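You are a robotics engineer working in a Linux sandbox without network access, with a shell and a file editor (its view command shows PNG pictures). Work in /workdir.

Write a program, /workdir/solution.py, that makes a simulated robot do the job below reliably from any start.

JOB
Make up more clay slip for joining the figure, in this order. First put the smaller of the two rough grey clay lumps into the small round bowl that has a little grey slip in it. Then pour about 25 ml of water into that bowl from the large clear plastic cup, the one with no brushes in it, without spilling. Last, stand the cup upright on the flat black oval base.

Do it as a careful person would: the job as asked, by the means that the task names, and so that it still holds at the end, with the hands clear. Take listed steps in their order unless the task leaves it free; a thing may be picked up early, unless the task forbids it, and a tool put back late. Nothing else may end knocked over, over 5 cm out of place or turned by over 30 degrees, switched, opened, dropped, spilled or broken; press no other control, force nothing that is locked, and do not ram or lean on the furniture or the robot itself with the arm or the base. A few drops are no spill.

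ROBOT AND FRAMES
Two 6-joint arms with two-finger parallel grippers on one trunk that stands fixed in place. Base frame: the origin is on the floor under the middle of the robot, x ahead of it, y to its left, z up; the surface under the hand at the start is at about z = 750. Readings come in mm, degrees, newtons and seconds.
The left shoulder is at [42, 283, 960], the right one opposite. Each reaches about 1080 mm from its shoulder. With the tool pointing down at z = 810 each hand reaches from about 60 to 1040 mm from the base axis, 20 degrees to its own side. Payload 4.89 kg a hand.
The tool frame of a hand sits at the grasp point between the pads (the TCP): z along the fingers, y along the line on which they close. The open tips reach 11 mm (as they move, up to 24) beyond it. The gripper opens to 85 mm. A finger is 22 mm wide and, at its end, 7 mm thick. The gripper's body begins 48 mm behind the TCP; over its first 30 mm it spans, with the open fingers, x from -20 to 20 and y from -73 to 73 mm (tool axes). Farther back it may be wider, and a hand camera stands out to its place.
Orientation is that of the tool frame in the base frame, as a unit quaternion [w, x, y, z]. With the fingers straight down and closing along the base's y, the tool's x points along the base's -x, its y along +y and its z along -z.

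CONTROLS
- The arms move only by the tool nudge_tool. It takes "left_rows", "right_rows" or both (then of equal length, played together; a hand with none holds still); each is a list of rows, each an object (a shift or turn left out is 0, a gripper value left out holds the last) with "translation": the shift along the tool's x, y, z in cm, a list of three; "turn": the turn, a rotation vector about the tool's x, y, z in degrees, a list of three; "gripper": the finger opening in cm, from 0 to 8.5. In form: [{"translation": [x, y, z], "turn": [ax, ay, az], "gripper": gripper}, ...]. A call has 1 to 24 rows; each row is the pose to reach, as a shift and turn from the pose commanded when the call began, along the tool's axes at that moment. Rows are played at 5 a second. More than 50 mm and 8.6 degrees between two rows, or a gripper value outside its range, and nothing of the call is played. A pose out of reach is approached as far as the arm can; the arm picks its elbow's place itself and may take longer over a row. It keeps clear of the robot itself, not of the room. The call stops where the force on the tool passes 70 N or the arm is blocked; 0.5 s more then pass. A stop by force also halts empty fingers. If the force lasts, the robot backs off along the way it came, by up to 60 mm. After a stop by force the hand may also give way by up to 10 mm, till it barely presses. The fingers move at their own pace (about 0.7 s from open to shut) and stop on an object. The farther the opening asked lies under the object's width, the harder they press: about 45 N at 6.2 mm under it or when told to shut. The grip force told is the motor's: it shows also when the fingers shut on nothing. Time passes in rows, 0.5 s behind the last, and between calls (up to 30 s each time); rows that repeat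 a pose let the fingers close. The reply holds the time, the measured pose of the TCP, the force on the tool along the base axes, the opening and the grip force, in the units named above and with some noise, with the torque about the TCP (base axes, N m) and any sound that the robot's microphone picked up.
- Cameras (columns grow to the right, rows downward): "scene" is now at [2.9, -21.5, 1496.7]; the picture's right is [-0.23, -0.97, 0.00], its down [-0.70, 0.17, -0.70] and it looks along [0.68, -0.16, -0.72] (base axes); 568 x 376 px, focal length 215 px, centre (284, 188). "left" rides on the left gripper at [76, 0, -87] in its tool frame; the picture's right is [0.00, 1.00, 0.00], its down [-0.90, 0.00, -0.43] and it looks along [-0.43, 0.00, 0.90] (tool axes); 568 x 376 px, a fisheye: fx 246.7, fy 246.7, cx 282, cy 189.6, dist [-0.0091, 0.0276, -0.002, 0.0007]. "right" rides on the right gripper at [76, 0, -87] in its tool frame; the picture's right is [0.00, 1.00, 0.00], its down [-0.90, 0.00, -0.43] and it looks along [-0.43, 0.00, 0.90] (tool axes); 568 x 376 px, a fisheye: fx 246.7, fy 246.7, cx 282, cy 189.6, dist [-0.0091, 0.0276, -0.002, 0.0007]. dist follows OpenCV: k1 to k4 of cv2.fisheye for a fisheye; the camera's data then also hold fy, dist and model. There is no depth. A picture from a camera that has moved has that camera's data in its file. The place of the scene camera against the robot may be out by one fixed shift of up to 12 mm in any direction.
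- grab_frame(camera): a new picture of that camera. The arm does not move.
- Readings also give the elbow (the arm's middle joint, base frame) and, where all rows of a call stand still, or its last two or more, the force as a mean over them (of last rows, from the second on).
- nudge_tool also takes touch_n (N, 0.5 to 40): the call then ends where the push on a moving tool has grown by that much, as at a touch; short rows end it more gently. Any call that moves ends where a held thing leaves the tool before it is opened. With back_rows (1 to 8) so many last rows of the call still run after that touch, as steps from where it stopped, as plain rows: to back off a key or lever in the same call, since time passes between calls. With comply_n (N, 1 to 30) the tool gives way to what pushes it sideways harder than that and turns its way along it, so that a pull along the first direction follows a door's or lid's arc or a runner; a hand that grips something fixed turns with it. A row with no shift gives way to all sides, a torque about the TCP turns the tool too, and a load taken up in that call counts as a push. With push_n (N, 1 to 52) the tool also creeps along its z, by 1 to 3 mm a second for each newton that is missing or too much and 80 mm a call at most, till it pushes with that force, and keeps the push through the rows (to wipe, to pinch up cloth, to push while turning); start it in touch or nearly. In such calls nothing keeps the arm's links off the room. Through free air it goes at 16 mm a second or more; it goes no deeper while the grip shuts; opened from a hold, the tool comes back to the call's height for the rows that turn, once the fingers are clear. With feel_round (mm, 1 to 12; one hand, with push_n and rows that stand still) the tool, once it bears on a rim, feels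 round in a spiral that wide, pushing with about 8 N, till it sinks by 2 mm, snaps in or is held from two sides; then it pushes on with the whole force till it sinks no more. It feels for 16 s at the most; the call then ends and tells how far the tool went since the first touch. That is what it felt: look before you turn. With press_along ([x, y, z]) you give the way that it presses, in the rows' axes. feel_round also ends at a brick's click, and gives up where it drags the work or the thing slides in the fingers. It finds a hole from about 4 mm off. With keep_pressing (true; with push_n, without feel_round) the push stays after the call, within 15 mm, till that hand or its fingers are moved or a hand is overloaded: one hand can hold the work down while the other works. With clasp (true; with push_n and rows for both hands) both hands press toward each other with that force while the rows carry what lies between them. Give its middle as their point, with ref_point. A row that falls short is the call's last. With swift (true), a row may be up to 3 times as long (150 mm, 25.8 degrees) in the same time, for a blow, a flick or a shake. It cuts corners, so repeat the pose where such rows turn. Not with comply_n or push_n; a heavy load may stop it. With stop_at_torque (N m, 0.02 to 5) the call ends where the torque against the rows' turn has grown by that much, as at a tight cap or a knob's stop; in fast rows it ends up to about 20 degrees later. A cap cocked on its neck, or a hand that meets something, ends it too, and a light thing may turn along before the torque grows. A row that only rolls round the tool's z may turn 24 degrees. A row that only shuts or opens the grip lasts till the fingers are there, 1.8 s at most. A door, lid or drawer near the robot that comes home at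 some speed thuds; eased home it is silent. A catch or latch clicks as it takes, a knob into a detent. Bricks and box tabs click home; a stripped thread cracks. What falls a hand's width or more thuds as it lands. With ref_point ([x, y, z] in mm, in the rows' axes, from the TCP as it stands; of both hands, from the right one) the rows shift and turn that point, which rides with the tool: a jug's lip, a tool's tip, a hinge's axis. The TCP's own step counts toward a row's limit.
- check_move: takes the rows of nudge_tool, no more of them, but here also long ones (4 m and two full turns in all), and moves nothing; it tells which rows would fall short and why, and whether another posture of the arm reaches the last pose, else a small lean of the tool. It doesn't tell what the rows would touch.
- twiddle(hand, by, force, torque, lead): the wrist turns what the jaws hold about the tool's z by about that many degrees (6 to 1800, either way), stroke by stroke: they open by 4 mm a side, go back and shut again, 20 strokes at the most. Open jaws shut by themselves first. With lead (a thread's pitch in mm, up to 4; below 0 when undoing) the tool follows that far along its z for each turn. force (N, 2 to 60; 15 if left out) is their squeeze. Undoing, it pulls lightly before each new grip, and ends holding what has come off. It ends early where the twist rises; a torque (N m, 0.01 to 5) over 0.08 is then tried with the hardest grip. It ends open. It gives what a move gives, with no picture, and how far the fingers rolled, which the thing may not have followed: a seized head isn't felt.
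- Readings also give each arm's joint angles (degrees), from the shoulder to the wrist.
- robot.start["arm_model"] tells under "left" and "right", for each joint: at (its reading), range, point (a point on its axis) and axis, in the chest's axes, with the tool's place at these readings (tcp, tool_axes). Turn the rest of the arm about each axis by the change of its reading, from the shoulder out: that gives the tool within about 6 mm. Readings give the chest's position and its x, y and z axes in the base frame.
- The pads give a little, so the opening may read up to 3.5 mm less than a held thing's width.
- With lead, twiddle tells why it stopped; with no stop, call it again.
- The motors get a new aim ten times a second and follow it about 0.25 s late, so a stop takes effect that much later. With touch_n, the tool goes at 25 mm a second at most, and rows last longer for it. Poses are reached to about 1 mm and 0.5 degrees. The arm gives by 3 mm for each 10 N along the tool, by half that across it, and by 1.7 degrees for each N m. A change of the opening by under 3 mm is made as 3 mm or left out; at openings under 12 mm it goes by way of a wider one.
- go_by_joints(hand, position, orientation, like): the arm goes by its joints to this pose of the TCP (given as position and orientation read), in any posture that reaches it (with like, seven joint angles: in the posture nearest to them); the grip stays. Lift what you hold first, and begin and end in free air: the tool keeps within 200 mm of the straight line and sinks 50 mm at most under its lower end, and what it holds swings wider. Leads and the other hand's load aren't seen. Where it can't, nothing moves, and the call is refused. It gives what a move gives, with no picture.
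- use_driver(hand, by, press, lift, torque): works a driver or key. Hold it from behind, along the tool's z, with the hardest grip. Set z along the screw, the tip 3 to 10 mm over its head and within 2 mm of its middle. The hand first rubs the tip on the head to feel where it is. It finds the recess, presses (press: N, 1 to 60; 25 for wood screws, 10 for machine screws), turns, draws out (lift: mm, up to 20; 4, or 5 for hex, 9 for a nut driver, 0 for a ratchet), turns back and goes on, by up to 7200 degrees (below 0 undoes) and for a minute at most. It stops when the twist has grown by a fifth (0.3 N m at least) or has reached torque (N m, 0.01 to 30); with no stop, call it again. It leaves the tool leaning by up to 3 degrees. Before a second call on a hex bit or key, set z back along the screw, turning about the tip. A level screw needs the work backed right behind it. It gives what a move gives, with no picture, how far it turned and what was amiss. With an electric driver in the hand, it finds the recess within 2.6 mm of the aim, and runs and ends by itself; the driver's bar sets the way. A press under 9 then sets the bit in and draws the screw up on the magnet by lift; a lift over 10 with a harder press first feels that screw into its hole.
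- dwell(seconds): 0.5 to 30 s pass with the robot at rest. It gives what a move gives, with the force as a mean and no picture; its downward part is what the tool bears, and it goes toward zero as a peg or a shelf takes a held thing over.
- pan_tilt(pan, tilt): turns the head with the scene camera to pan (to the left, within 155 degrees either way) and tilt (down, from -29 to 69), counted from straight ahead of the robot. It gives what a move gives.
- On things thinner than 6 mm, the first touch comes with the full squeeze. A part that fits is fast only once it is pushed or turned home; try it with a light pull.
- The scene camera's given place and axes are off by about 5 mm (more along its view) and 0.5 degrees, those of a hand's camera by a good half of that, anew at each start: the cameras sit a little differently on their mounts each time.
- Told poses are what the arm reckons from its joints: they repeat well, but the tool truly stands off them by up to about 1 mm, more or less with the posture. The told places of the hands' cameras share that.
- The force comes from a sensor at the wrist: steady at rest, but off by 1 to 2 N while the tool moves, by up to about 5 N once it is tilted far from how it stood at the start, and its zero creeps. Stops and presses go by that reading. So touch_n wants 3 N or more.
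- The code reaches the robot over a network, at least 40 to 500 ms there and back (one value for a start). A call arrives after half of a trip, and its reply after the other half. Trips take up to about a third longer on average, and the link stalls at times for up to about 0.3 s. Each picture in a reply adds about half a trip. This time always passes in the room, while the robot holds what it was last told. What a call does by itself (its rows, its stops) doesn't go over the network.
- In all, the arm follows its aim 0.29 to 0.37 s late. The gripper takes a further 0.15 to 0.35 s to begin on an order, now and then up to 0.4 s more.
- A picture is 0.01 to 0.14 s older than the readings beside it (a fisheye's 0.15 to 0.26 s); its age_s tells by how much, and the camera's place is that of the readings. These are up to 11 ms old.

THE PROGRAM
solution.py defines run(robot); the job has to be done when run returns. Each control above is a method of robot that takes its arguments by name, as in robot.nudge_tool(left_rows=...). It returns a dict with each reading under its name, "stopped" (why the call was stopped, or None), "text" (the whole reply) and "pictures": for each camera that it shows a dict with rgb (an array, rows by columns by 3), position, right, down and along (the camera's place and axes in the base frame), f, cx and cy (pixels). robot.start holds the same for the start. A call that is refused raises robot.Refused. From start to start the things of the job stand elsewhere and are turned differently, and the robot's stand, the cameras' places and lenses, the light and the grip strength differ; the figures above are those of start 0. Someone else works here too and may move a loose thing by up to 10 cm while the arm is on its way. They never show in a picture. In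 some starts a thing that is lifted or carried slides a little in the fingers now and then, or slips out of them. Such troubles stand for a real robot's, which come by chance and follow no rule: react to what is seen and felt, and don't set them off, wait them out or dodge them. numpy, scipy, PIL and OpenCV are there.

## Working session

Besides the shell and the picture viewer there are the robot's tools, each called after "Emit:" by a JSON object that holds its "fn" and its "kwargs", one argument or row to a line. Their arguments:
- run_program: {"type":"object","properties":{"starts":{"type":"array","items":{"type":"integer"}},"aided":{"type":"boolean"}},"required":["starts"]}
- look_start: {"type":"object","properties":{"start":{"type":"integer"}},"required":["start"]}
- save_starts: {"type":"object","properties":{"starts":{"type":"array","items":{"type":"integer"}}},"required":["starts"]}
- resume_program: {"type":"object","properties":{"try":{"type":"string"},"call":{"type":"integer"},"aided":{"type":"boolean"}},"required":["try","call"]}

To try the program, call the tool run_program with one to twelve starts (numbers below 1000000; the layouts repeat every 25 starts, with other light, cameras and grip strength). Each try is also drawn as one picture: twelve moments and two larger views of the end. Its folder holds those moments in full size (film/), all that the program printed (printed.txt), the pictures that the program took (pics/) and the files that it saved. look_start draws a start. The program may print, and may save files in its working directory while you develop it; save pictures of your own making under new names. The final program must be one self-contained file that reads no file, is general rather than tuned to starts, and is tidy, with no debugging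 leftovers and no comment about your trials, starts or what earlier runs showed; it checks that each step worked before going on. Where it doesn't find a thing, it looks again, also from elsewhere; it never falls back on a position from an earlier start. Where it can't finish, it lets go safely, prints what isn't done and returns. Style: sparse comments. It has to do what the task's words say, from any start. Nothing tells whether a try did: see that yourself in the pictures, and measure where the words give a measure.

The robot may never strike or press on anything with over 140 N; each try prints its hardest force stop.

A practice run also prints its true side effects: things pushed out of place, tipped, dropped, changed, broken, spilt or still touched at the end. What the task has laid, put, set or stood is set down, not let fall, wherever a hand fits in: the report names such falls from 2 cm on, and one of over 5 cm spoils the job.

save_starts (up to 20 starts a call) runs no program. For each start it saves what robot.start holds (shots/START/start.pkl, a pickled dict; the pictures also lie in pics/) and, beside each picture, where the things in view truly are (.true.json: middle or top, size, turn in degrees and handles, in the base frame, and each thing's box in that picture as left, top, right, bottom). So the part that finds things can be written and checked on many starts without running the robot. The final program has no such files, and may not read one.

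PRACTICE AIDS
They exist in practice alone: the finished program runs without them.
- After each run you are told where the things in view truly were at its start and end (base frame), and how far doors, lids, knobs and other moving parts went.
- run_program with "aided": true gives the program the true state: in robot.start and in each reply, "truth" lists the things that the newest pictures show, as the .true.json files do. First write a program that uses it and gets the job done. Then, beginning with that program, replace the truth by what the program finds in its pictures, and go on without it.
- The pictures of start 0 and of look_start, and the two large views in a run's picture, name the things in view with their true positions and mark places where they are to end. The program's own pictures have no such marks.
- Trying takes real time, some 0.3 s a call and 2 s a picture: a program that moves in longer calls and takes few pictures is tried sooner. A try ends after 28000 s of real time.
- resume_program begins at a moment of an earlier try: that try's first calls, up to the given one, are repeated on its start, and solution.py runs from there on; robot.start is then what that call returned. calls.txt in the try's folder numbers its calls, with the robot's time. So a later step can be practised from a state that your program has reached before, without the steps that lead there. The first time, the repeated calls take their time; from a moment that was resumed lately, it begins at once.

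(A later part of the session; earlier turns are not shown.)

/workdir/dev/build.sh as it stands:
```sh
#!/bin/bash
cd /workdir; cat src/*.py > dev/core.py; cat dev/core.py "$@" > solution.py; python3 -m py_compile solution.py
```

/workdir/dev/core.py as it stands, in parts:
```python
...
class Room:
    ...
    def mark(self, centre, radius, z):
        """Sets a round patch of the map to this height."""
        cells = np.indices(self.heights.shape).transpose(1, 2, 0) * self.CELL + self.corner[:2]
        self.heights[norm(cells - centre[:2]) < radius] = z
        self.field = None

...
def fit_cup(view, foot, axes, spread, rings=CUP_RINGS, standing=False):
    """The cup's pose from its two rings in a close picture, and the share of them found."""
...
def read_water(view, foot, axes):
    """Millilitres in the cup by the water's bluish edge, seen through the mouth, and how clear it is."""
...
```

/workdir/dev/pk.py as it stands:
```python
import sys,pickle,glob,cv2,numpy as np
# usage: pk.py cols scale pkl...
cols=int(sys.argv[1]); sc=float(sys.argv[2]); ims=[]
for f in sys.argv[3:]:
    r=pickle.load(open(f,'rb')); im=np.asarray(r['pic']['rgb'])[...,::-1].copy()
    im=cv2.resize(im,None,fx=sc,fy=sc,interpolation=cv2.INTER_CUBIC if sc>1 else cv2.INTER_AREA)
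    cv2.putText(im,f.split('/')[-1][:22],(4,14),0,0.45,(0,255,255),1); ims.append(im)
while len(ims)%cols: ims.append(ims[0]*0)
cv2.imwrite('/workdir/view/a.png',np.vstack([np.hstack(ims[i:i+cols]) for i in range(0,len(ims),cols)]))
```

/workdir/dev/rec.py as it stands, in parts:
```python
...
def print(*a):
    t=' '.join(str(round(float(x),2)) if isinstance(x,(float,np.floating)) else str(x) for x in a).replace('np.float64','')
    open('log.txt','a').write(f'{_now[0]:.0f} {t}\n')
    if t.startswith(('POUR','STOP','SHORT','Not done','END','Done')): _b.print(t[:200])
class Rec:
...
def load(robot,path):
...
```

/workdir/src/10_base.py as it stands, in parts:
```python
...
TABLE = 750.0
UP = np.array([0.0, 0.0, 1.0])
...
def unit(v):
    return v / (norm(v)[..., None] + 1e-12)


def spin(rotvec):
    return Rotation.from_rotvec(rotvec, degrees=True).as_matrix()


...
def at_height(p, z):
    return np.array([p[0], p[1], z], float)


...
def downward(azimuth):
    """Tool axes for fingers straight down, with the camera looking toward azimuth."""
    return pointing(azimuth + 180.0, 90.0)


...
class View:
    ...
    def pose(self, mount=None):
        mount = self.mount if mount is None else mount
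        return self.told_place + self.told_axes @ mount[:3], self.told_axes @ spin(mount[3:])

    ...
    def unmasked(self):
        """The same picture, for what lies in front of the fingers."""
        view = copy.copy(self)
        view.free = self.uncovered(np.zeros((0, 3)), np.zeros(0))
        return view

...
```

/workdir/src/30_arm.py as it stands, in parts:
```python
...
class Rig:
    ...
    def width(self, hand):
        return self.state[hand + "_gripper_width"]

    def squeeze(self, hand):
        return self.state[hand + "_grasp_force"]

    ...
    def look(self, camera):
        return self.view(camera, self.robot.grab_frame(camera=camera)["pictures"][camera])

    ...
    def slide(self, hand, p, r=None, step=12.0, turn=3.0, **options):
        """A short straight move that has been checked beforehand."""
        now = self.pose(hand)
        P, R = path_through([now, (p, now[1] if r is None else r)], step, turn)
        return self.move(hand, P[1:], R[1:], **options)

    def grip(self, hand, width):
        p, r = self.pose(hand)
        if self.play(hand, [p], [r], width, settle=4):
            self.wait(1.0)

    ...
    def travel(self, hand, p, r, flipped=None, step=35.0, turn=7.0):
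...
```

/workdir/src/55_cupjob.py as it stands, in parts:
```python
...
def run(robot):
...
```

```bash
cd /workdir
sed -n '/checkpoint b/,$p' runs/029_start2/log.txt | grep -v 'reach\|^[0-9]* bowl' | cut -c1-110 | grep -v '~~\|\^^'
```

```text
106 checkpoint b 54
116 grasp 10.8 right 39 [  5. -41.]
139 squeeze 74.13 75.1 3.5
141   watch 1 0.95 [  5.2   0.7 -59.2] [-0.2 -0.1] 75.1 3.2
145 checkpoint c 77
145 pour plan 4.34 ((37.69251872308482), -70, 12)
157   watch 3 0.72 [  5.6   0.4 -66.5] [1.2 0.2] 76.4 13.7
157 water 20 24.8 0.37
157 stand [476. 304. 750.] 25.0 60.12
160 STOP 160.1 stopped in row 7 (right hand): the held thing left the tool; the commanded pose is now the meas
161   watch 3 0.78 [  8.6  -1.6 -61.8] [0.3 1.7] 75.7 7.3
163 STOP 163.4 stopped in row 7 (right hand): the held thing left the tool; the commanded pose is now the meas
163   watch 3 0.97 [  6.    0.6 -80. ] [ 1.  -0.1] 74.4 3.5
166 down False [  0.39   0.32 -13.75] [-1.8, -1.4, -0.8] 0.0
175 grasp 30.0 right 60 [29.  5.]
190 squeeze 74.16 74.4 0.0
195 squeeze 72.56 73.3 0.2
199 squeeze 70.96 71.5 0.6
203 squeeze 69.38 70.5 4.0
205   watch 1 1.0 [  4.9   0.4 -59.5] [-0.  0.] 70.5 4.0
208 pour plan 5.08 ((37.69251872308482), -70, 12)
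214   watch 1 1.0 [  4.6   1.  -59.9] [-0.2 -0.1] 70.5 4.1
214 water 20 78.4 0.37
216   watch 1 0.99 [  4.5   0.8 -59.4] [-0.1 -0. ] 70.5 3.6
216 water 14 79.1 0.31
221   watch 1 0.91 [  4.    0.  -59.9] [0.3 0.3] 70.5 4.1
224   watch 1 0.8 [  4.9  -0.1 -60.4] [-0.2 -0.1] 70.5 4.5
246   watch 1 0.99 [  4.7   0.9 -59.5] [-0.2 -0.1] 70.5 3.7
246 water 20 58.5 0.44
248   watch 1 0.98 [  4.1   0.5 -59.6] [0.1 0. ] 70.5 4.1
248 water 14 58.8 0.33
248 POUR full 78.7 poured 20.1 tilt 67.5 extra -0.8
254   watch 1 0.9 [  3.8  -0.1 -60.1] [0.3 0.3] 70.5 4.4
257   watch 1 0.81 [  5.3   0.7 -59.7] [-0.3 -0.5] 70.5 3.8
278   watch 1 0.99 [  4.4   0.5 -59.5] [-0.1  0. ] 70.5 3.7
278 water 20 56.1 0.44
281   watch 1 0.98 [  4.1   0.8 -59.3] [-0.1 -0. ] 70.5 4.1
281 water 14 56.8 0.36
281 POUR full 78.7 poured 22.3 tilt 68.29 extra -0.4
286   watch 1 0.9 [  4.5  -0.4 -60.3] [0.1 0.5] 70.5 4.4
289   watch 1 0.81 [  4.4   1.8 -59.7] [ 0.1 -1.2] 70.5 4.2
299   watch 1 1.0 [  4.5   0.4 -59.8] [-0.2  0. ] 70.5 4.1
299 past slip bowl [592.64 276.78 790.  ] [593.41 276.06 790.  ]
299 pour plan 5.08 ((37.541114100798964), -70, 12)
310   watch 1 0.97 [  4.2   0.8 -59.5] [ 0.2 -0. ] 70.5 3.4
310 water 20 56.3 0.45
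312   watch 1 0.95 [  4.1   1.  -59.4] [ 0.3 -0.1] 70.5 4.4
312 water 14 56.7 0.33
312 POUR full 78.7 poured 22.2 tilt None extra None
317   watch 1 0.9 [  4.2   0.1 -60.2] [0.2 0.2] 70.5 4.1
320   watch 1 0.8 [  4.2   1.6 -59.8] [ 0.1 -1.1] 70.5 4.0
332   watch 1 1.0 [  4.6   0.5 -59.4] [-0.1  0. ] 70.5 4.4
332 past slip bowl [592.38 276.84 790.  ] [593.63 276.11 790.  ]
332 pour plan 5.08 ((37.53170131382675), -70, 12)
343   watch 1 0.98 [  4.4   0.4 -59.7] [0.2 0. ] 70.5 3.9
343 water 20 56.3 0.45
345   watch 1 0.93 [  3.9   0.3 -59.4] [0.3 0.1] 70.5 3.7
345 water 14 56.7 0.34
345 POUR full 78.7 poured 22.2 tilt None extra None
351   watch 1 0.91 [  3.8   0.2 -59.9] [0.5 0.2] 70.5 4.2
354   watch 1 0.78 [  4.2   3.3 -59.4] [ 0.  -2.2] 70.5 3.5
375   watch 1 0.97 [  4.4   0.5 -59.3] [ 0.2 -0. ] 70.5 3.7
375 water 20 53.5 0.45
378   watch 1 0.95 [  4.1   0.5 -59.2] [0.4 0.1] 70.5 3.9
378 water 14 53.6 0.36
378 POUR full 78.7 poured 25.2 tilt 68.73 extra -0.4
378 checkpoint d 189
378 Not done: the cup onto the base (no clear way for the right arm).
378 Traceback (most recent call last):
  File "solution.py", line 1580, in run
    job.use_cup()
  File "solution.py", line 1552, in use_cup
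    if self.stand_cup():
  File "solution.py", line 1533, in stand_cup
    self.base = self.look_past_cup("oval base", find_base, self.base)
  File "solution.py", line 1379, in look_past_cup
    self.carry_cup(*pose)
  File "solution.py", line 1365, in carry_cup
    self.rig.travel(self.hand, p, r, step=25, turn=6)
  File "solution.py", line 623, in travel
    raise Halt(f"no clear way for the {hand} arm")
<run_path>.Halt: no clear way for the right arm

378 stand [476. 304. 750.] 25.0 60.12
380   watch 1 1.0 [  0.2   0.6 -60.4] [5.6 0.1] 70.7 3.6
383   watch 1 1.0 [  0.2   0.2 -60.3] [5.7 0. ] 70.7 3.5
386 down True [0.27 0.25 0.19] [-1.0, -0.6, -2.0] 3.2
```

```bash
cd /workdir; for s in 5 6; do sed -n '/checkpoint b/,$p' runs/029_start$s/log.txt | grep -v 'reach' | cut -c1-110 | grep -v '~~\|\^^\|^    '; done
```

```text
108 checkpoint b 55
117 grasp 11.9 right 42 [-51. -35.]
140 squeeze 73.99 75.7 5.0
142   watch 1 0.91 [  6.6   0.9 -59.7] [-0.1  0.3] 75.7 4.8
145 checkpoint c 78
145 pour plan 3.25 ((42.84098636562056), -70, 20)
162   watch 1 1.0 [  2.8   0.9 -62.7] [3.2 0.4] 75.7 4.1
162 water 20 90.6 0.49
164   watch 1 0.96 [  2.7   0.9 -63.1] [3.3 0.4] 75.7 4.0
164 water 14 90.8 0.6
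169   watch 1 0.92 [  2.3   0.8 -63.2] [3.3 0.2] 75.7 4.6
169 bowl 27.7 [691.82 277.59 790.  ] None
175   watch 1 1.0 [  2.    1.  -62.5] [3.7 0.3] 75.7 4.5
175 past slip bowl [691.82 277.59 790.  ] [691.39 275.93 790.  ]
175 pour plan 5.17 ((37.7925011058323), -70, 12)
181   watch 1 1.0 [  2.1   0.4 -63.1] [3.4 0.5] 75.7 4.3
181 water 20 90.3 0.47
184   watch 1 0.95 [  2.2   0.9 -63.3] [3.4 0.3] 75.7 4.1
184 water 14 90.6 0.57
184 POUR full 90.7 poured 0.3 tilt None extra None
188   watch 1 0.92 [  2.4   1.  -63.1] [3.3 0.2] 75.7 3.8
188 bowl 27.7 [691.39 275.93 790.  ] None
194   watch 1 0.99 [ -2.9   1.5 -67.9] [ 9.7 -0.2] 75.7 6.5
194 past slip bowl [691.39 275.93 790.  ] [690.85 275.91 790.  ]
194 stand [512. 394. 750.] 24.82 53.97
197   watch 1 0.99 [ -2.5   1.2 -67.6] [ 9.8 -0.1] 75.7 6.2
199   watch 1 0.99 [ -5.2   1.  -71. ] [12.3  0.3] 76.0 6.5
202 down True [ 0.24 -1.08  0.1 ] [1.1, -0.2, 3.1] 7.0
211 grasp 29.5 left -15 [29. 61.]
216 Not done: 25 ml of water into the bowl; the cup onto the base (the arms are in each other's way).
216 Traceback (most recent call last):
  File "solution.py", line 1580, in run
  File "solution.py", line 1550, in use_cup
  File "solution.py", line 1472, in pour_water
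  File "solution.py", line 1321, in take_cup
  File "solution.py", line 625, in travel
  File "solution.py", line 517, in move
  File "solution.py", line 593, in make_way
<run_path>.Halt: the arms are in each other's way

112 checkpoint b 53
122 grasp 9.6 right 41 [  2. -42.]
147 squeeze 74.27 75.7 4.6
149   watch 1 0.93 [  5.2   0.6 -60.1] [-0.1  0.1] 75.7 3.7
153 checkpoint c 76
153 pour plan 5.08 ((35.067287164538705), -70, 12)
166   watch 1 0.99 [  6.1   0.2 -60.4] [-0.7  0.3] 75.7 4.2
166 water 20 88.9 0.45
168   watch 1 0.97 [  6.1   0.1 -60.6] [-0.6  0.3] 75.7 4.2
168 water 14 90.0 0.49
174   watch 1 0.94 [  5.5  -0.  -60.4] [-0.4  0.1] 75.7 3.7
174 bowl 27.88 [643.33 276.84 790.  ] None
180   watch 1 1.0 [  3.    0.8 -62. ] [2.4 0.2] 75.1 4.2
180 past slip bowl [643.33 276.84 790.  ] [642.02 277.53 790.  ]
180 pour plan 5.08 ((35.158346704601996), -70, 12)
187   watch 1 0.94 [  3.4   0.5 -61.9] [2.2 0.3] 75.1 4.0
187 water 20 88.8 0.5
189   watch 1 0.96 [  3.3   0.4 -62.1] [2.4 0.3] 75.1 3.8
189 water 14 90.1 0.61
189 POUR full 89.4 poured -0.0 tilt None extra None
195   watch 1 0.94 [  2.8   0.4 -61.9] [2.5 0.2] 75.1 4.3
195 bowl 27.88 [642.02 277.53 790.  ] None
201   watch 1 1.0 [  2.7   0.7 -62. ] [2.8 0.3] 75.1 4.2
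201 past slip bowl [642.02 277.53 790.  ] [641.63 277.73 790.  ]
201 pour plan 5.09 ((40.18556509523834), -70, 12)
208   watch 1 0.96 [  3.2   0.2 -61.6] [2.4 0.4] 75.1 3.9
208 water 20 89.3 0.49
211   watch 1 0.96 [  3.3   0.2 -61.7] [2.5 0.3] 75.1 4.0
211 water 14 90.3 0.6
211 POUR full 89.4 poured -0.4 tilt None extra None
216   watch 1 0.92 [ -1.3  -0.5 -63.9] [6.9 1.1] 75.7 5.2
216 bowl 27.88 [641.63 277.73 790.  ] None
220 stand [524. 356. 750.] 25.0 59.12
222   watch 1 1.0 [ -3.8   0.4 -65.7] [9.3 0. ] 75.7 5.3
224   watch 1 1.0 [ -6.5  -0.  -69.1] [11.3  0.5] 76.0 5.7
228 down True [ 0.22 -0.7  -0.75] [6.0, 2.8, -0.2] 6.7
237 grasp 30.0 right 59 [ 30. -14.]
254 squeeze 74.35 75.7 3.7
256   watch 1 1.0 [ -8.4   0.5 -68.4] [10.9  0.1] 76.0 6.2
267 grasp 30.0 right 59 [ 30. -18.]
275 Not done: 25 ml of water into the bowl; the cup onto the base (the arms are in each other's way).
275 Traceback (most recent call last):
  File "solution.py", line 1580, in run
  File "solution.py", line 1550, in use_cup
  File "solution.py", line 1472, in pour_water
  File "solution.py", line 1314, in take_cup
  File "solution.py", line 1042, in seek
  File "solution.py", line 1035, in look_round
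  File "solution.py", line 987, in hover
  File "solution.py", line 625, in travel
  File "solution.py", line 517, in move
  File "solution.py", line 593, in make_way
<run_path>.Halt: the arms are in each other's way
```

```bash
cd /workdir
mkdir -p dev/side_version; cp src/* dev/side_version/
cat > dev/e8.py <<'E'
def run(robot):
    j=load(Rec(robot),'/workdir/runs/029_start2/ck_b.pkl'); rig=j.rig; h='right'
    foot=at_height(j.cup,TABLE); j.room.mark(foot,60,TABLE); print('END',foot)
    r=downward(10); y=r[:,1]
    r=spin(np.cross(UP,y)*-7.8)@r
    wall=lambda hh: foot-y*(29.1+0.137*hh)+UP*hh
    print('END',r[:,2],unit(wall(0)-wall(100)))
    p=wall(92)
    rig.travel(h,p-r[:,2]*90,r,False); rig.grip(h,26); rig.look(h)
    rig.slide(h,p-r[:,2]*45,r); rig.look(h)
    print('END',rig.slide(h,p,r,touch_n=4)); rig.look(h)
    rig.grip(h,0); print('END',rig.width(h),rig.squeeze(h),rig.state['right_contact_force']); rig.look(h)
    rig.slide(h,p+UP*20,r,step=4); print('END',rig.width(h),rig.squeeze(h),rig.state['right_contact_force']); rig.look(h)
    rig.slide(h,p+UP*150,r); rig.look(h)
    rig.slide(h,p+[-300,100,150],r,step=25); print('END',rig.width(h),rig.squeeze(h)); rig.look(h)
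    rig.slide(h,p+[-300,100,150],spin(np.cross(UP,y)*45)@r); print('END',rig.width(h),rig.squeeze(h)); rig.look(h)
    rig.slide(h,p+[-300,100,150],r)
    rig.slide(h,p+[-300,100,30],r); rig.look(h)
    rig.slide(h,p+[-300,100,-10],r,step=2,touch_n=4); print('END',rig.pose(h)[0]-p)
    rig.grip(h,26); rig.slide(h,rig.pose(h)[0]-r[:,2]*90,r); rig.look(h)
E
bash dev/build.sh dev/rec.py dev/e8.py
```

```text
(no output)
```

Emit:
{"fn": "resume_program", "kwargs": {
  "try": "029_start2",
  "call": 54
}}

```text
start 2: the program ran to its end; ended at 148 s after 25 calls; force stops 0; side effects: none; picture: runs/030_start2/film.png
truly, at the start (base frame, mm): small clay lump middle [632.0, 72.0, 820.0]; slip bowl middle [593.0, 277.0, 770.0], turned -90.0 degrees; clear water cup middle [780.0, -148.0, 804.0], turned -142.0 degrees; black oval base middle [344.0, -139.0, 754.0], turned 43.0 degrees; spray button middle [635.0, -141.0, 876.0], slid to -0.0 (shut 0.0, open 6.0); big clay lump middle [702.0, 157.0, 821.0]; clay-crusted tub middle [600.0, 426.0, 812.0], turned -50.0 degrees; blue paint tube middle [648.0, 322.0, 761.0], turned -36.0 degrees; turntable plate middle [686.0, 115.0, 804.0], turned to -0.0 degrees (shut 0.0, open 360.0); pink-tipped stick middle [666.0, 263.0, 754.0], turned -31.0 degrees; grey wooden stick middle [675.0, 272.0, 754.0], turned -26.0 degrees; small spray bottle middle [635.0, -141.0, 807.0], turned -90.0 degrees; cream plastic smoother middle [572.0, 340.0, 751.0], turned -6.0 degrees; blue ball tool middle [646.0, 379.0, 756.0], turned 176.0 degrees; lid middle [657.0, 414.0, 764.0], turned -16.0 degrees; lid middle [745.0, 354.0, 764.0], turned -150.0 degrees
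truly, at the end (base frame, mm): small clay lump middle [592.0, 276.0, 764.0]; slip bowl middle [593.0, 277.0, 770.0], turned -90.0 degrees; clear water cup middle [780.0, -168.0, 804.0], turned -120.0 degrees; black oval base middle [344.0, -139.0, 754.0], turned 43.0 degrees; spray button middle [635.0, -141.0, 876.0], slid to -0.0 (shut 0.0, open 6.0); blue paint tube middle [648.0, 322.0, 761.0], turned -36.0 degrees; grey wooden stick middle [675.0, 272.0, 754.0], turned -26.0 degrees; pink-tipped stick middle [666.0, 263.0, 754.0], turned -31.0 degrees; big clay lump middle [702.0, 157.0, 821.0]; clay-crusted tub middle [600.0, 426.0, 812.0], turned -50.0 degrees; toothpick middle [572.0, 320.0, 751.0], turned -29.0 degrees; blue ball tool middle [646.0, 379.0, 756.0], turned 176.0 degrees; cream plastic smoother middle [572.0, 340.0, 751.0], turned -6.0 degrees; small spray bottle middle [635.0, -141.0, 807.0], turned -90.0 degrees; lid middle [745.0, 354.0, 764.0], turned -150.0 degrees; pink paint pot middle [755.0, 337.0, 764.0], turned -150.0 degrees
truly, parts that move: spray button slides from 0 (shut) to 6 (open) mm: -0 at the start, -0 to -0 on the way, -0 at the end; turntable plate turns from 0 (shut) to 360 (open) degrees: -0 at the start, -0.1 to -0 on the way, -0.1 at the end
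END [ 778.59 -145.67  750.  ]
END [-0.02  0.13 -0.99] [-0.02  0.13 -0.99]
END None
END 6.0 41.5 [-1.1, 0.3, 2.9]
END 6.0 42.1 [-0.2, -0.3, -0.9]
STOP 123.1 stopped in row 6 (right hand): the held thing left the tool; the commanded pose is now the measured one
END 0.0 34.7
END 0.0 34.4
END [-300.73   99.95   -9.7 ]
```

```bash
cd /workdir; python3 dev/pk.py 3 0.9 runs/030_start2/v00[2-7]*.pkl
```

```text
(no output)
```

View /workdir/view/a.png

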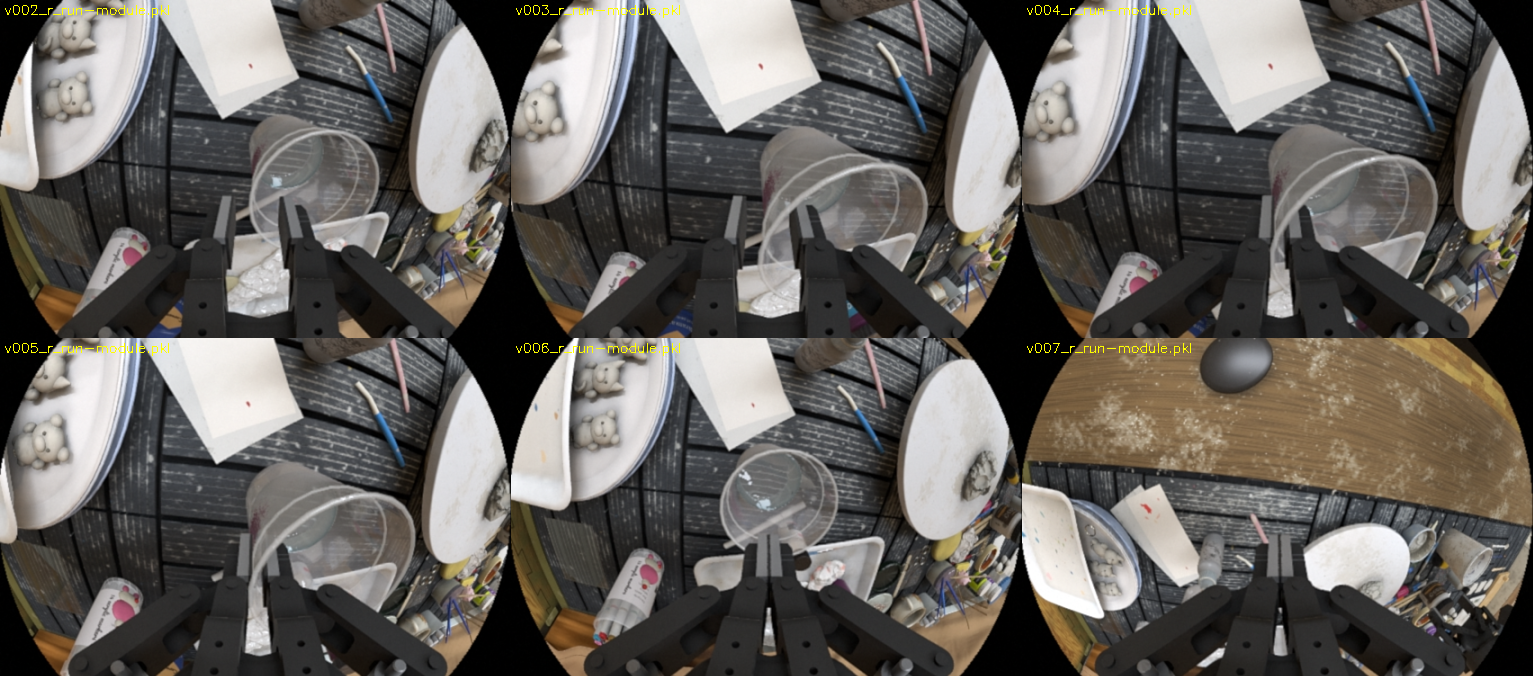

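```bash
cd /workdir; cat > dev/e8.py <<'E'
def run(robot):
    import os
    j=load(Rec(robot),'/workdir/runs/'+{0:'023_start0',5:'029_start5',6:'029_start6',2:'029_start2'}[ST]+'/ck_b.pkl'); rig=j.rig; h='right'
    foot=at_height(j.cup,TABLE); j.room.mark(foot,60,TABLE)
    r=downward(10); y=r[:,1]
    r=spin(np.cross(UP,y)*-7.8)@r
    wall=lambda hh: foot-y*(29.1+0.137*hh)+UP*hh
    p=wall(DEPTH)
    rig.travel(h,p-r[:,2]*90,r,False); rig.grip(h,26)
    rig.slide(h,p-r[:,2]*45,r)
    t=rig.slide(h,p,r,touch_n=4)
    if t: print('END touch',rig.pose(h)[0]-p)
    rig.grip(h,0)
    hold=[(foot-p)@r,r.T@spin(UP*10)]
    def watch(tag):
        v=rig.look(h).unmasked(); q,a=rig.pose(h)
        fits=[fit_cup(v,*fit_cup(v,q+a@hold[0],a@hold[1],s)[:2],1.0) for s in (2,5)]
        f,ax,sh=max(fits,key=lambda t:t[2]); hold[:]=(f-q)@a,a.T@ax
        print('END',tag,round(sh,2),(hold[0]+hold[1][:,2]*95).round(1),(hold[1][:,2]*57.3).round(1)[:2],rig.width(h),rig.squeeze(h),np.round(read_water(v,f,ax),2))
    watch('grip')
    rig.slide(h,p+UP*20,r,step=4); watch('20')
    rig.slide(h,p+UP*150,r); watch('150')
    q=p+[-380,100,150]
    rig.slide(h,q,r,step=20); watch('carried')
    rig.slide(h,q,spin(y*20)@r); watch('fwd')
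    rig.slide(h,q,spin(y*-20)@r); watch('back')
    rig.slide(h,q,spin(np.cross(UP,y)*45)@r); watch('tip')
    rig.slide(h,q,r); watch('up')
    rig.slide(h,q+[0,-150,0],r); watch('side')
    rig.slide(h,q+[0,0,-110],r); watch('low')
    rig.slide(h,q+[0,0,-160],r,step=2,touch_n=4); print('END',rig.pose(h)[0]-p)
    rig.grip(h,26); rig.slide(h,rig.pose(h)[0]-r[:,2]*90,r); rig.look(h)
ST=0; DEPTH=86
E
bash dev/build.sh dev/rec.py dev/e8.py
```

```text
(no output)
```

Emit:
{"fn": "resume_program", "kwargs": {
  "try": "023_start0",
  "call": 53
}}

```text
start 0: the program ran to its end; ended at 178 s after 29 calls; force stops 0; side effects: none; picture: runs/031_start0/film.png
truly, at the start (base frame, mm): small clay lump middle [732.0, 72.0, 820.0]; slip bowl middle [693.0, 276.0, 770.0], turned -90.0 degrees; clear water cup middle [880.0, -148.0, 804.0], turned -142.0 degrees; black oval base middle [499.0, -181.0, 754.0], turned -27.0 degrees; spray button middle [735.0, -141.0, 876.0], slid to -0.0 (shut 0.0, open 6.0); cream plastic smoother middle [672.0, 340.0, 751.0], turned -6.0 degrees; clay-crusted tub middle [700.0, 426.0, 812.0], turned -50.0 degrees; small spray bottle middle [735.0, -141.0, 807.0], turned -90.0 degrees; small split ring middle [713.0, -358.0, 799.0], turned -90.0 degrees; big clay lump middle [802.0, 157.0, 821.0]; clay rabbit charm middle [749.0, -328.0, 809.0], turned -118.0 degrees; turntable plate middle [786.0, 115.0, 804.0], turned to -0.0 degrees (shut 0.0, open 360.0); blue paint tube middle [748.0, 322.0, 761.0], turned -36.0 degrees; grey wooden stick middle [775.0, 272.0, 754.0], turned -26.0 degrees; paint-stained tissue middle [738.0, -228.0, 751.0], its own corners [[638.0, -237.0, 750.0], [673.0, -305.0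, 751.0], [838.0, -220.0, 751.0], [804.0, -152.0, 751.0]], 100% lying open; grey tissue middle [752.0, -243.0, 750.0], its own corners [[643.0, -273.0, 750.0], [697.0, -342.0, 750.0], [861.0, -213.0, 750.0], [806.0, -144.0, 750.0]], 100% lying open
truly, at the end (base frame, mm): small clay lump middle [697.0, 276.0, 764.0]; slip bowl middle [694.0, 277.0, 770.0], turned -90.0 degrees; clear water cup middle [501.0, -48.0, 804.0], turned -143.0 degrees; black oval base middle [499.0, -181.0, 754.0], turned -27.0 degrees; blue paint tube middle [748.0, 322.0, 761.0], turned -36.0 degrees; grey wooden stick middle [775.0, 272.0, 754.0], turned -26.0 degrees; pink-tipped stick middle [766.0, 263.0, 754.0], turned -31.0 degrees; big clay lump middle [803.0, 157.0, 821.0]; clay-crusted tub middle [700.0, 426.0, 812.0], turned -50.0 degrees; toothpick middle [672.0, 319.0, 751.0], turned -29.0 degrees; blue ball tool middle [746.0, 379.0, 756.0], turned 176.0 degrees; cream plastic smoother middle [672.0, 340.0, 751.0], turned -6.0 degrees; lid middle [845.0, 354.0, 764.0], turned -150.0 degrees; pink paint pot middle [855.0, 337.0, 764.0], turned -150.0 degrees; lid middle [758.0, 414.0, 764.0], turned -16.0 degrees; turntable plate middle [786.0, 115.0, 804.0], turned to -0.4 degrees (shut 0.0, open 360.0)
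truly, parts that move: spray button slides from 0 (shut) to 6 (open) mm: -0 at the start, -0 to -0 on the way, -0 at the end; turntable plate turns from 0 (shut) to 360 (open) degrees: -0 at the start, -0.4 to 0.6 on the way, -0.4 at the end
END grip 0.75 [ 0.6 42.1 -4.3] [0.8 7.3] 5.5 43.6 [89.6   0.42]
END 20 0.75 [ 0.2 41.4 -4. ] [0.8 6.9] 5.5 43.2 [87.6   0.47]
END 150 0.76 [ 0.9 41.3 -4.6] [0.9 7.9] 5.5 43.3 [90.28  0.43]
END carried 0.78 [ 0.7 41.2 -5.9] [1.7 7.5] 5.5 43.0 [82.95  0.25]
END fwd 0.79 [ 0.4 41.9 -4.4] [1.  7.9] 5.5 43.1 [87.65  0.22]
END back 0.77 [ 0.6 42.2 -3.7] [0.7 7.3] 5.5 43.3 [91.16  0.51]
END tip 0.79 [ 0.3 41.7 -5.2] [0.  6.9] 5.5 43.2 [92.86  0.16]
END up 0.79 [ 0.5 41.2 -5.7] [1.9 7.7] 5.5 43.8 [82.96  0.27]
END side 0.73 [ 0.3 41.8 -5.1] [1.2 7.7] 5.5 43.3 [87.59  0.41]
END low 0.8 [ 0.7 41.6 -4.9] [1.1 8. ] 5.5 43.3 [88.29  0.47]
END [-379.37   99.86    0.3 ]
```

```bash
cd /workdir; sed -i 's/^ST=0/ST=5/' dev/e8.py; bash dev/build.sh dev/rec.py dev/e8.py
```

```text
(no output)
```

Emit:
{"fn": "resume_program", "kwargs": {
  "try": "029_start5",
  "call": 55
}}

```text
start 5: the program ran to its end; ended at 164 s after 29 calls; force stops 0; side effects: none; picture: runs/032_start5/film.png
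truly, at the start (base frame, mm): small clay lump middle [732.0, 72.0, 820.0]; slip bowl middle [693.0, 276.0, 770.0], turned -90.0 degrees; clear water cup middle [880.0, -148.0, 804.0], turned -142.0 degrees; black oval base middle [435.0, -21.0, 754.0], turned -65.0 degrees; clay-crusted tub middle [700.0, 426.0, 812.0], turned -50.0 degrees; spray button middle [735.0, -141.0, 876.0], slid to -0.0 (shut 0.0, open 6.0); cream plastic smoother middle [672.0, 340.0, 751.0], turned -6.0 degrees; lid middle [758.0, 414.0, 764.0], turned -16.0 degrees; yellow paint pot middle [762.0, 436.0, 764.0], turned -16.0 degrees; lid middle [821.0, 553.0, 831.0], turned -90.0 degrees; blue ball tool middle [746.0, 379.0, 756.0], turned 176.0 degrees; blue paint tube middle [748.0, 322.0, 761.0], turned -36.0 degrees; small spray bottle middle [735.0, -141.0, 807.0], turned -90.0 degrees; lid middle [876.0, 477.0, 835.0], turned -50.0 degrees; white glue bottle middle [821.0, 553.0, 794.0], turned -90.0 degrees; lid middle [845.0, 354.0, 764.0], turned -150.0 degrees
truly, at the end (base frame, mm): small clay lump middle [694.0, 277.0, 765.0]; slip bowl middle [693.0, 276.0, 770.0], turned -90.0 degrees; clear water cup middle [502.0, -55.0, 808.0], turned -151.0 degrees; black oval base middle [435.0, -21.0, 754.0], turned -65.0 degrees; blue paint tube middle [748.0, 322.0, 761.0], turned -36.0 degrees; pink-tipped stick middle [766.0, 263.0, 754.0], turned -31.0 degrees; grey wooden stick middle [775.0, 272.0, 754.0], turned -26.0 degrees; big clay lump middle [802.0, 157.0, 821.0]; clay-crusted tub middle [700.0, 426.0, 812.0], turned -50.0 degrees; blue ball tool middle [746.0, 379.0, 756.0], turned 176.0 degrees; cream plastic smoother middle [672.0, 340.0, 751.0], turned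 -6.0 degrees; lid middle [845.0, 354.0, 764.0], turned -150.0 degrees; pink paint pot middle [855.0, 337.0, 764.0], turned -150.0 degrees; lid middle [758.0, 414.0, 764.0], turned -16.0 degrees; turntable plate middle [786.0, 115.0, 804.0], turned to -0.2 degrees (shut 0.0, open 360.0); yellow paint pot middle [762.0, 436.0, 764.0], turned -16.0 degrees
truly, parts that move: spray button slides from 0 (shut) to 6 (open) mm: -0 at the start, -0 to -0 on the way, -0 at the end; turntable plate turns from 0 (shut) to 360 (open) degrees: -0 at the start, -0.2 to 0.1 on the way, -0.2 at the end
END grip 0.79 [ 2.3 41.5 -3.8] [-0.3  6.5] 6.1 41.7 [93.67  0.38]
END 20 0.76 [ 2.  41.3 -4.2] [0.2 6.7] 6.1 41.8 [91.63  0.42]
END 150 0.75 [ 2.1 41.3 -4.2] [0.3 7.1] 6.1 41.5 [90.96  0.43]
END carried 0.78 [ 2.  41.3 -3.8] [-0.1  7. ] 6.1 41.1 [94.34  0.33]
END fwd 0.79 [ 2.1 41.1 -4. ] [0.6 7.2] 6.1 41.4 [87.83  0.33]
END back 0.76 [ 1.4 40.6 -6.6] [0.8 7.5] 5.2 40.7 [91.91  0.53]
END tip 0.82 [ 1.5 40.9 -7.3] [1.3 7.6] 5.2 40.5 [86.03  0.41]
END up 0.79 [ 1.4 41.  -6.1] [1. 7.] 5.2 41.5 [87.63  0.54]
END side 0.73 [ 1.3 41.  -6.2] [1.1 7.2] 5.2 40.9 [88.27  0.47]
END low 0.79 [ 1.5 40.9 -6.5] [1.3 7.7] 5.2 40.7 [86.92  0.52]
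END [-379.81   99.77    7.5 ]
```

```bash
cd /workdir && wc -l src/* dev/*.py && ls runs | tail -30
```

```text
   174 src/10_base.py
   174 src/20_room.py
   282 src/30_arm.py
   223 src/40_find.py
   102 src/45_cup.py
   262 src/50_job.py
   373 src/55_cupjob.py
    11 dev/bare.py
    45 dev/base.py
  1590 dev/core.py
     9 dev/crop.py
    28 dev/e1.py
    28 dev/e2.py
    42 dev/e3.py
    29 dev/e4.py
    20 dev/e5.py
     3 dev/e6.py
     7 dev/e7.py
    33 dev/e8.py
    24 dev/geo.py
    29 dev/kin.py
    11 dev/mont.py
    40 dev/off.py
     9 dev/pk.py
    45 dev/rec.py
    13 dev/t1.py
    22 dev/t10.py
    15 dev/t11.py
     7 dev/t12.py
    12 dev/t13.py
    15 dev/t14.py
    12 dev/t15.py
     9 dev/t16.py
    14 dev/t17.py
    16 dev/t18.py
    10 dev/t19.py
    22 dev/t2.py
    20 dev/t20.py
    17 dev/t21.py
    11 dev/t22.py
     3 dev/t23.py
    13 dev/t24.py
     9 dev/t25.py
    11 dev/t3.py
    15 dev/t4.py
    12 dev/t5.py
    21 dev/t6.py
    20 dev/t7.py
    17 dev/t8.py
    15 dev/t9.py
    19 dev/tab.py
  3963 total
011_start11
011_start2
012_start11
013_start0
014_start11
014_start2
015_start2
016_start2
017_start2
018_start2
019_start2
020_start2
021_start2
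022_start2
023_start0
023_start11
024_start0
025_start0
026_start0
027_start0
028_start0
029_start1
029_start2
029_start3
029_start4
029_start5
029_start6
030_start2
031_start0
032_start5
```

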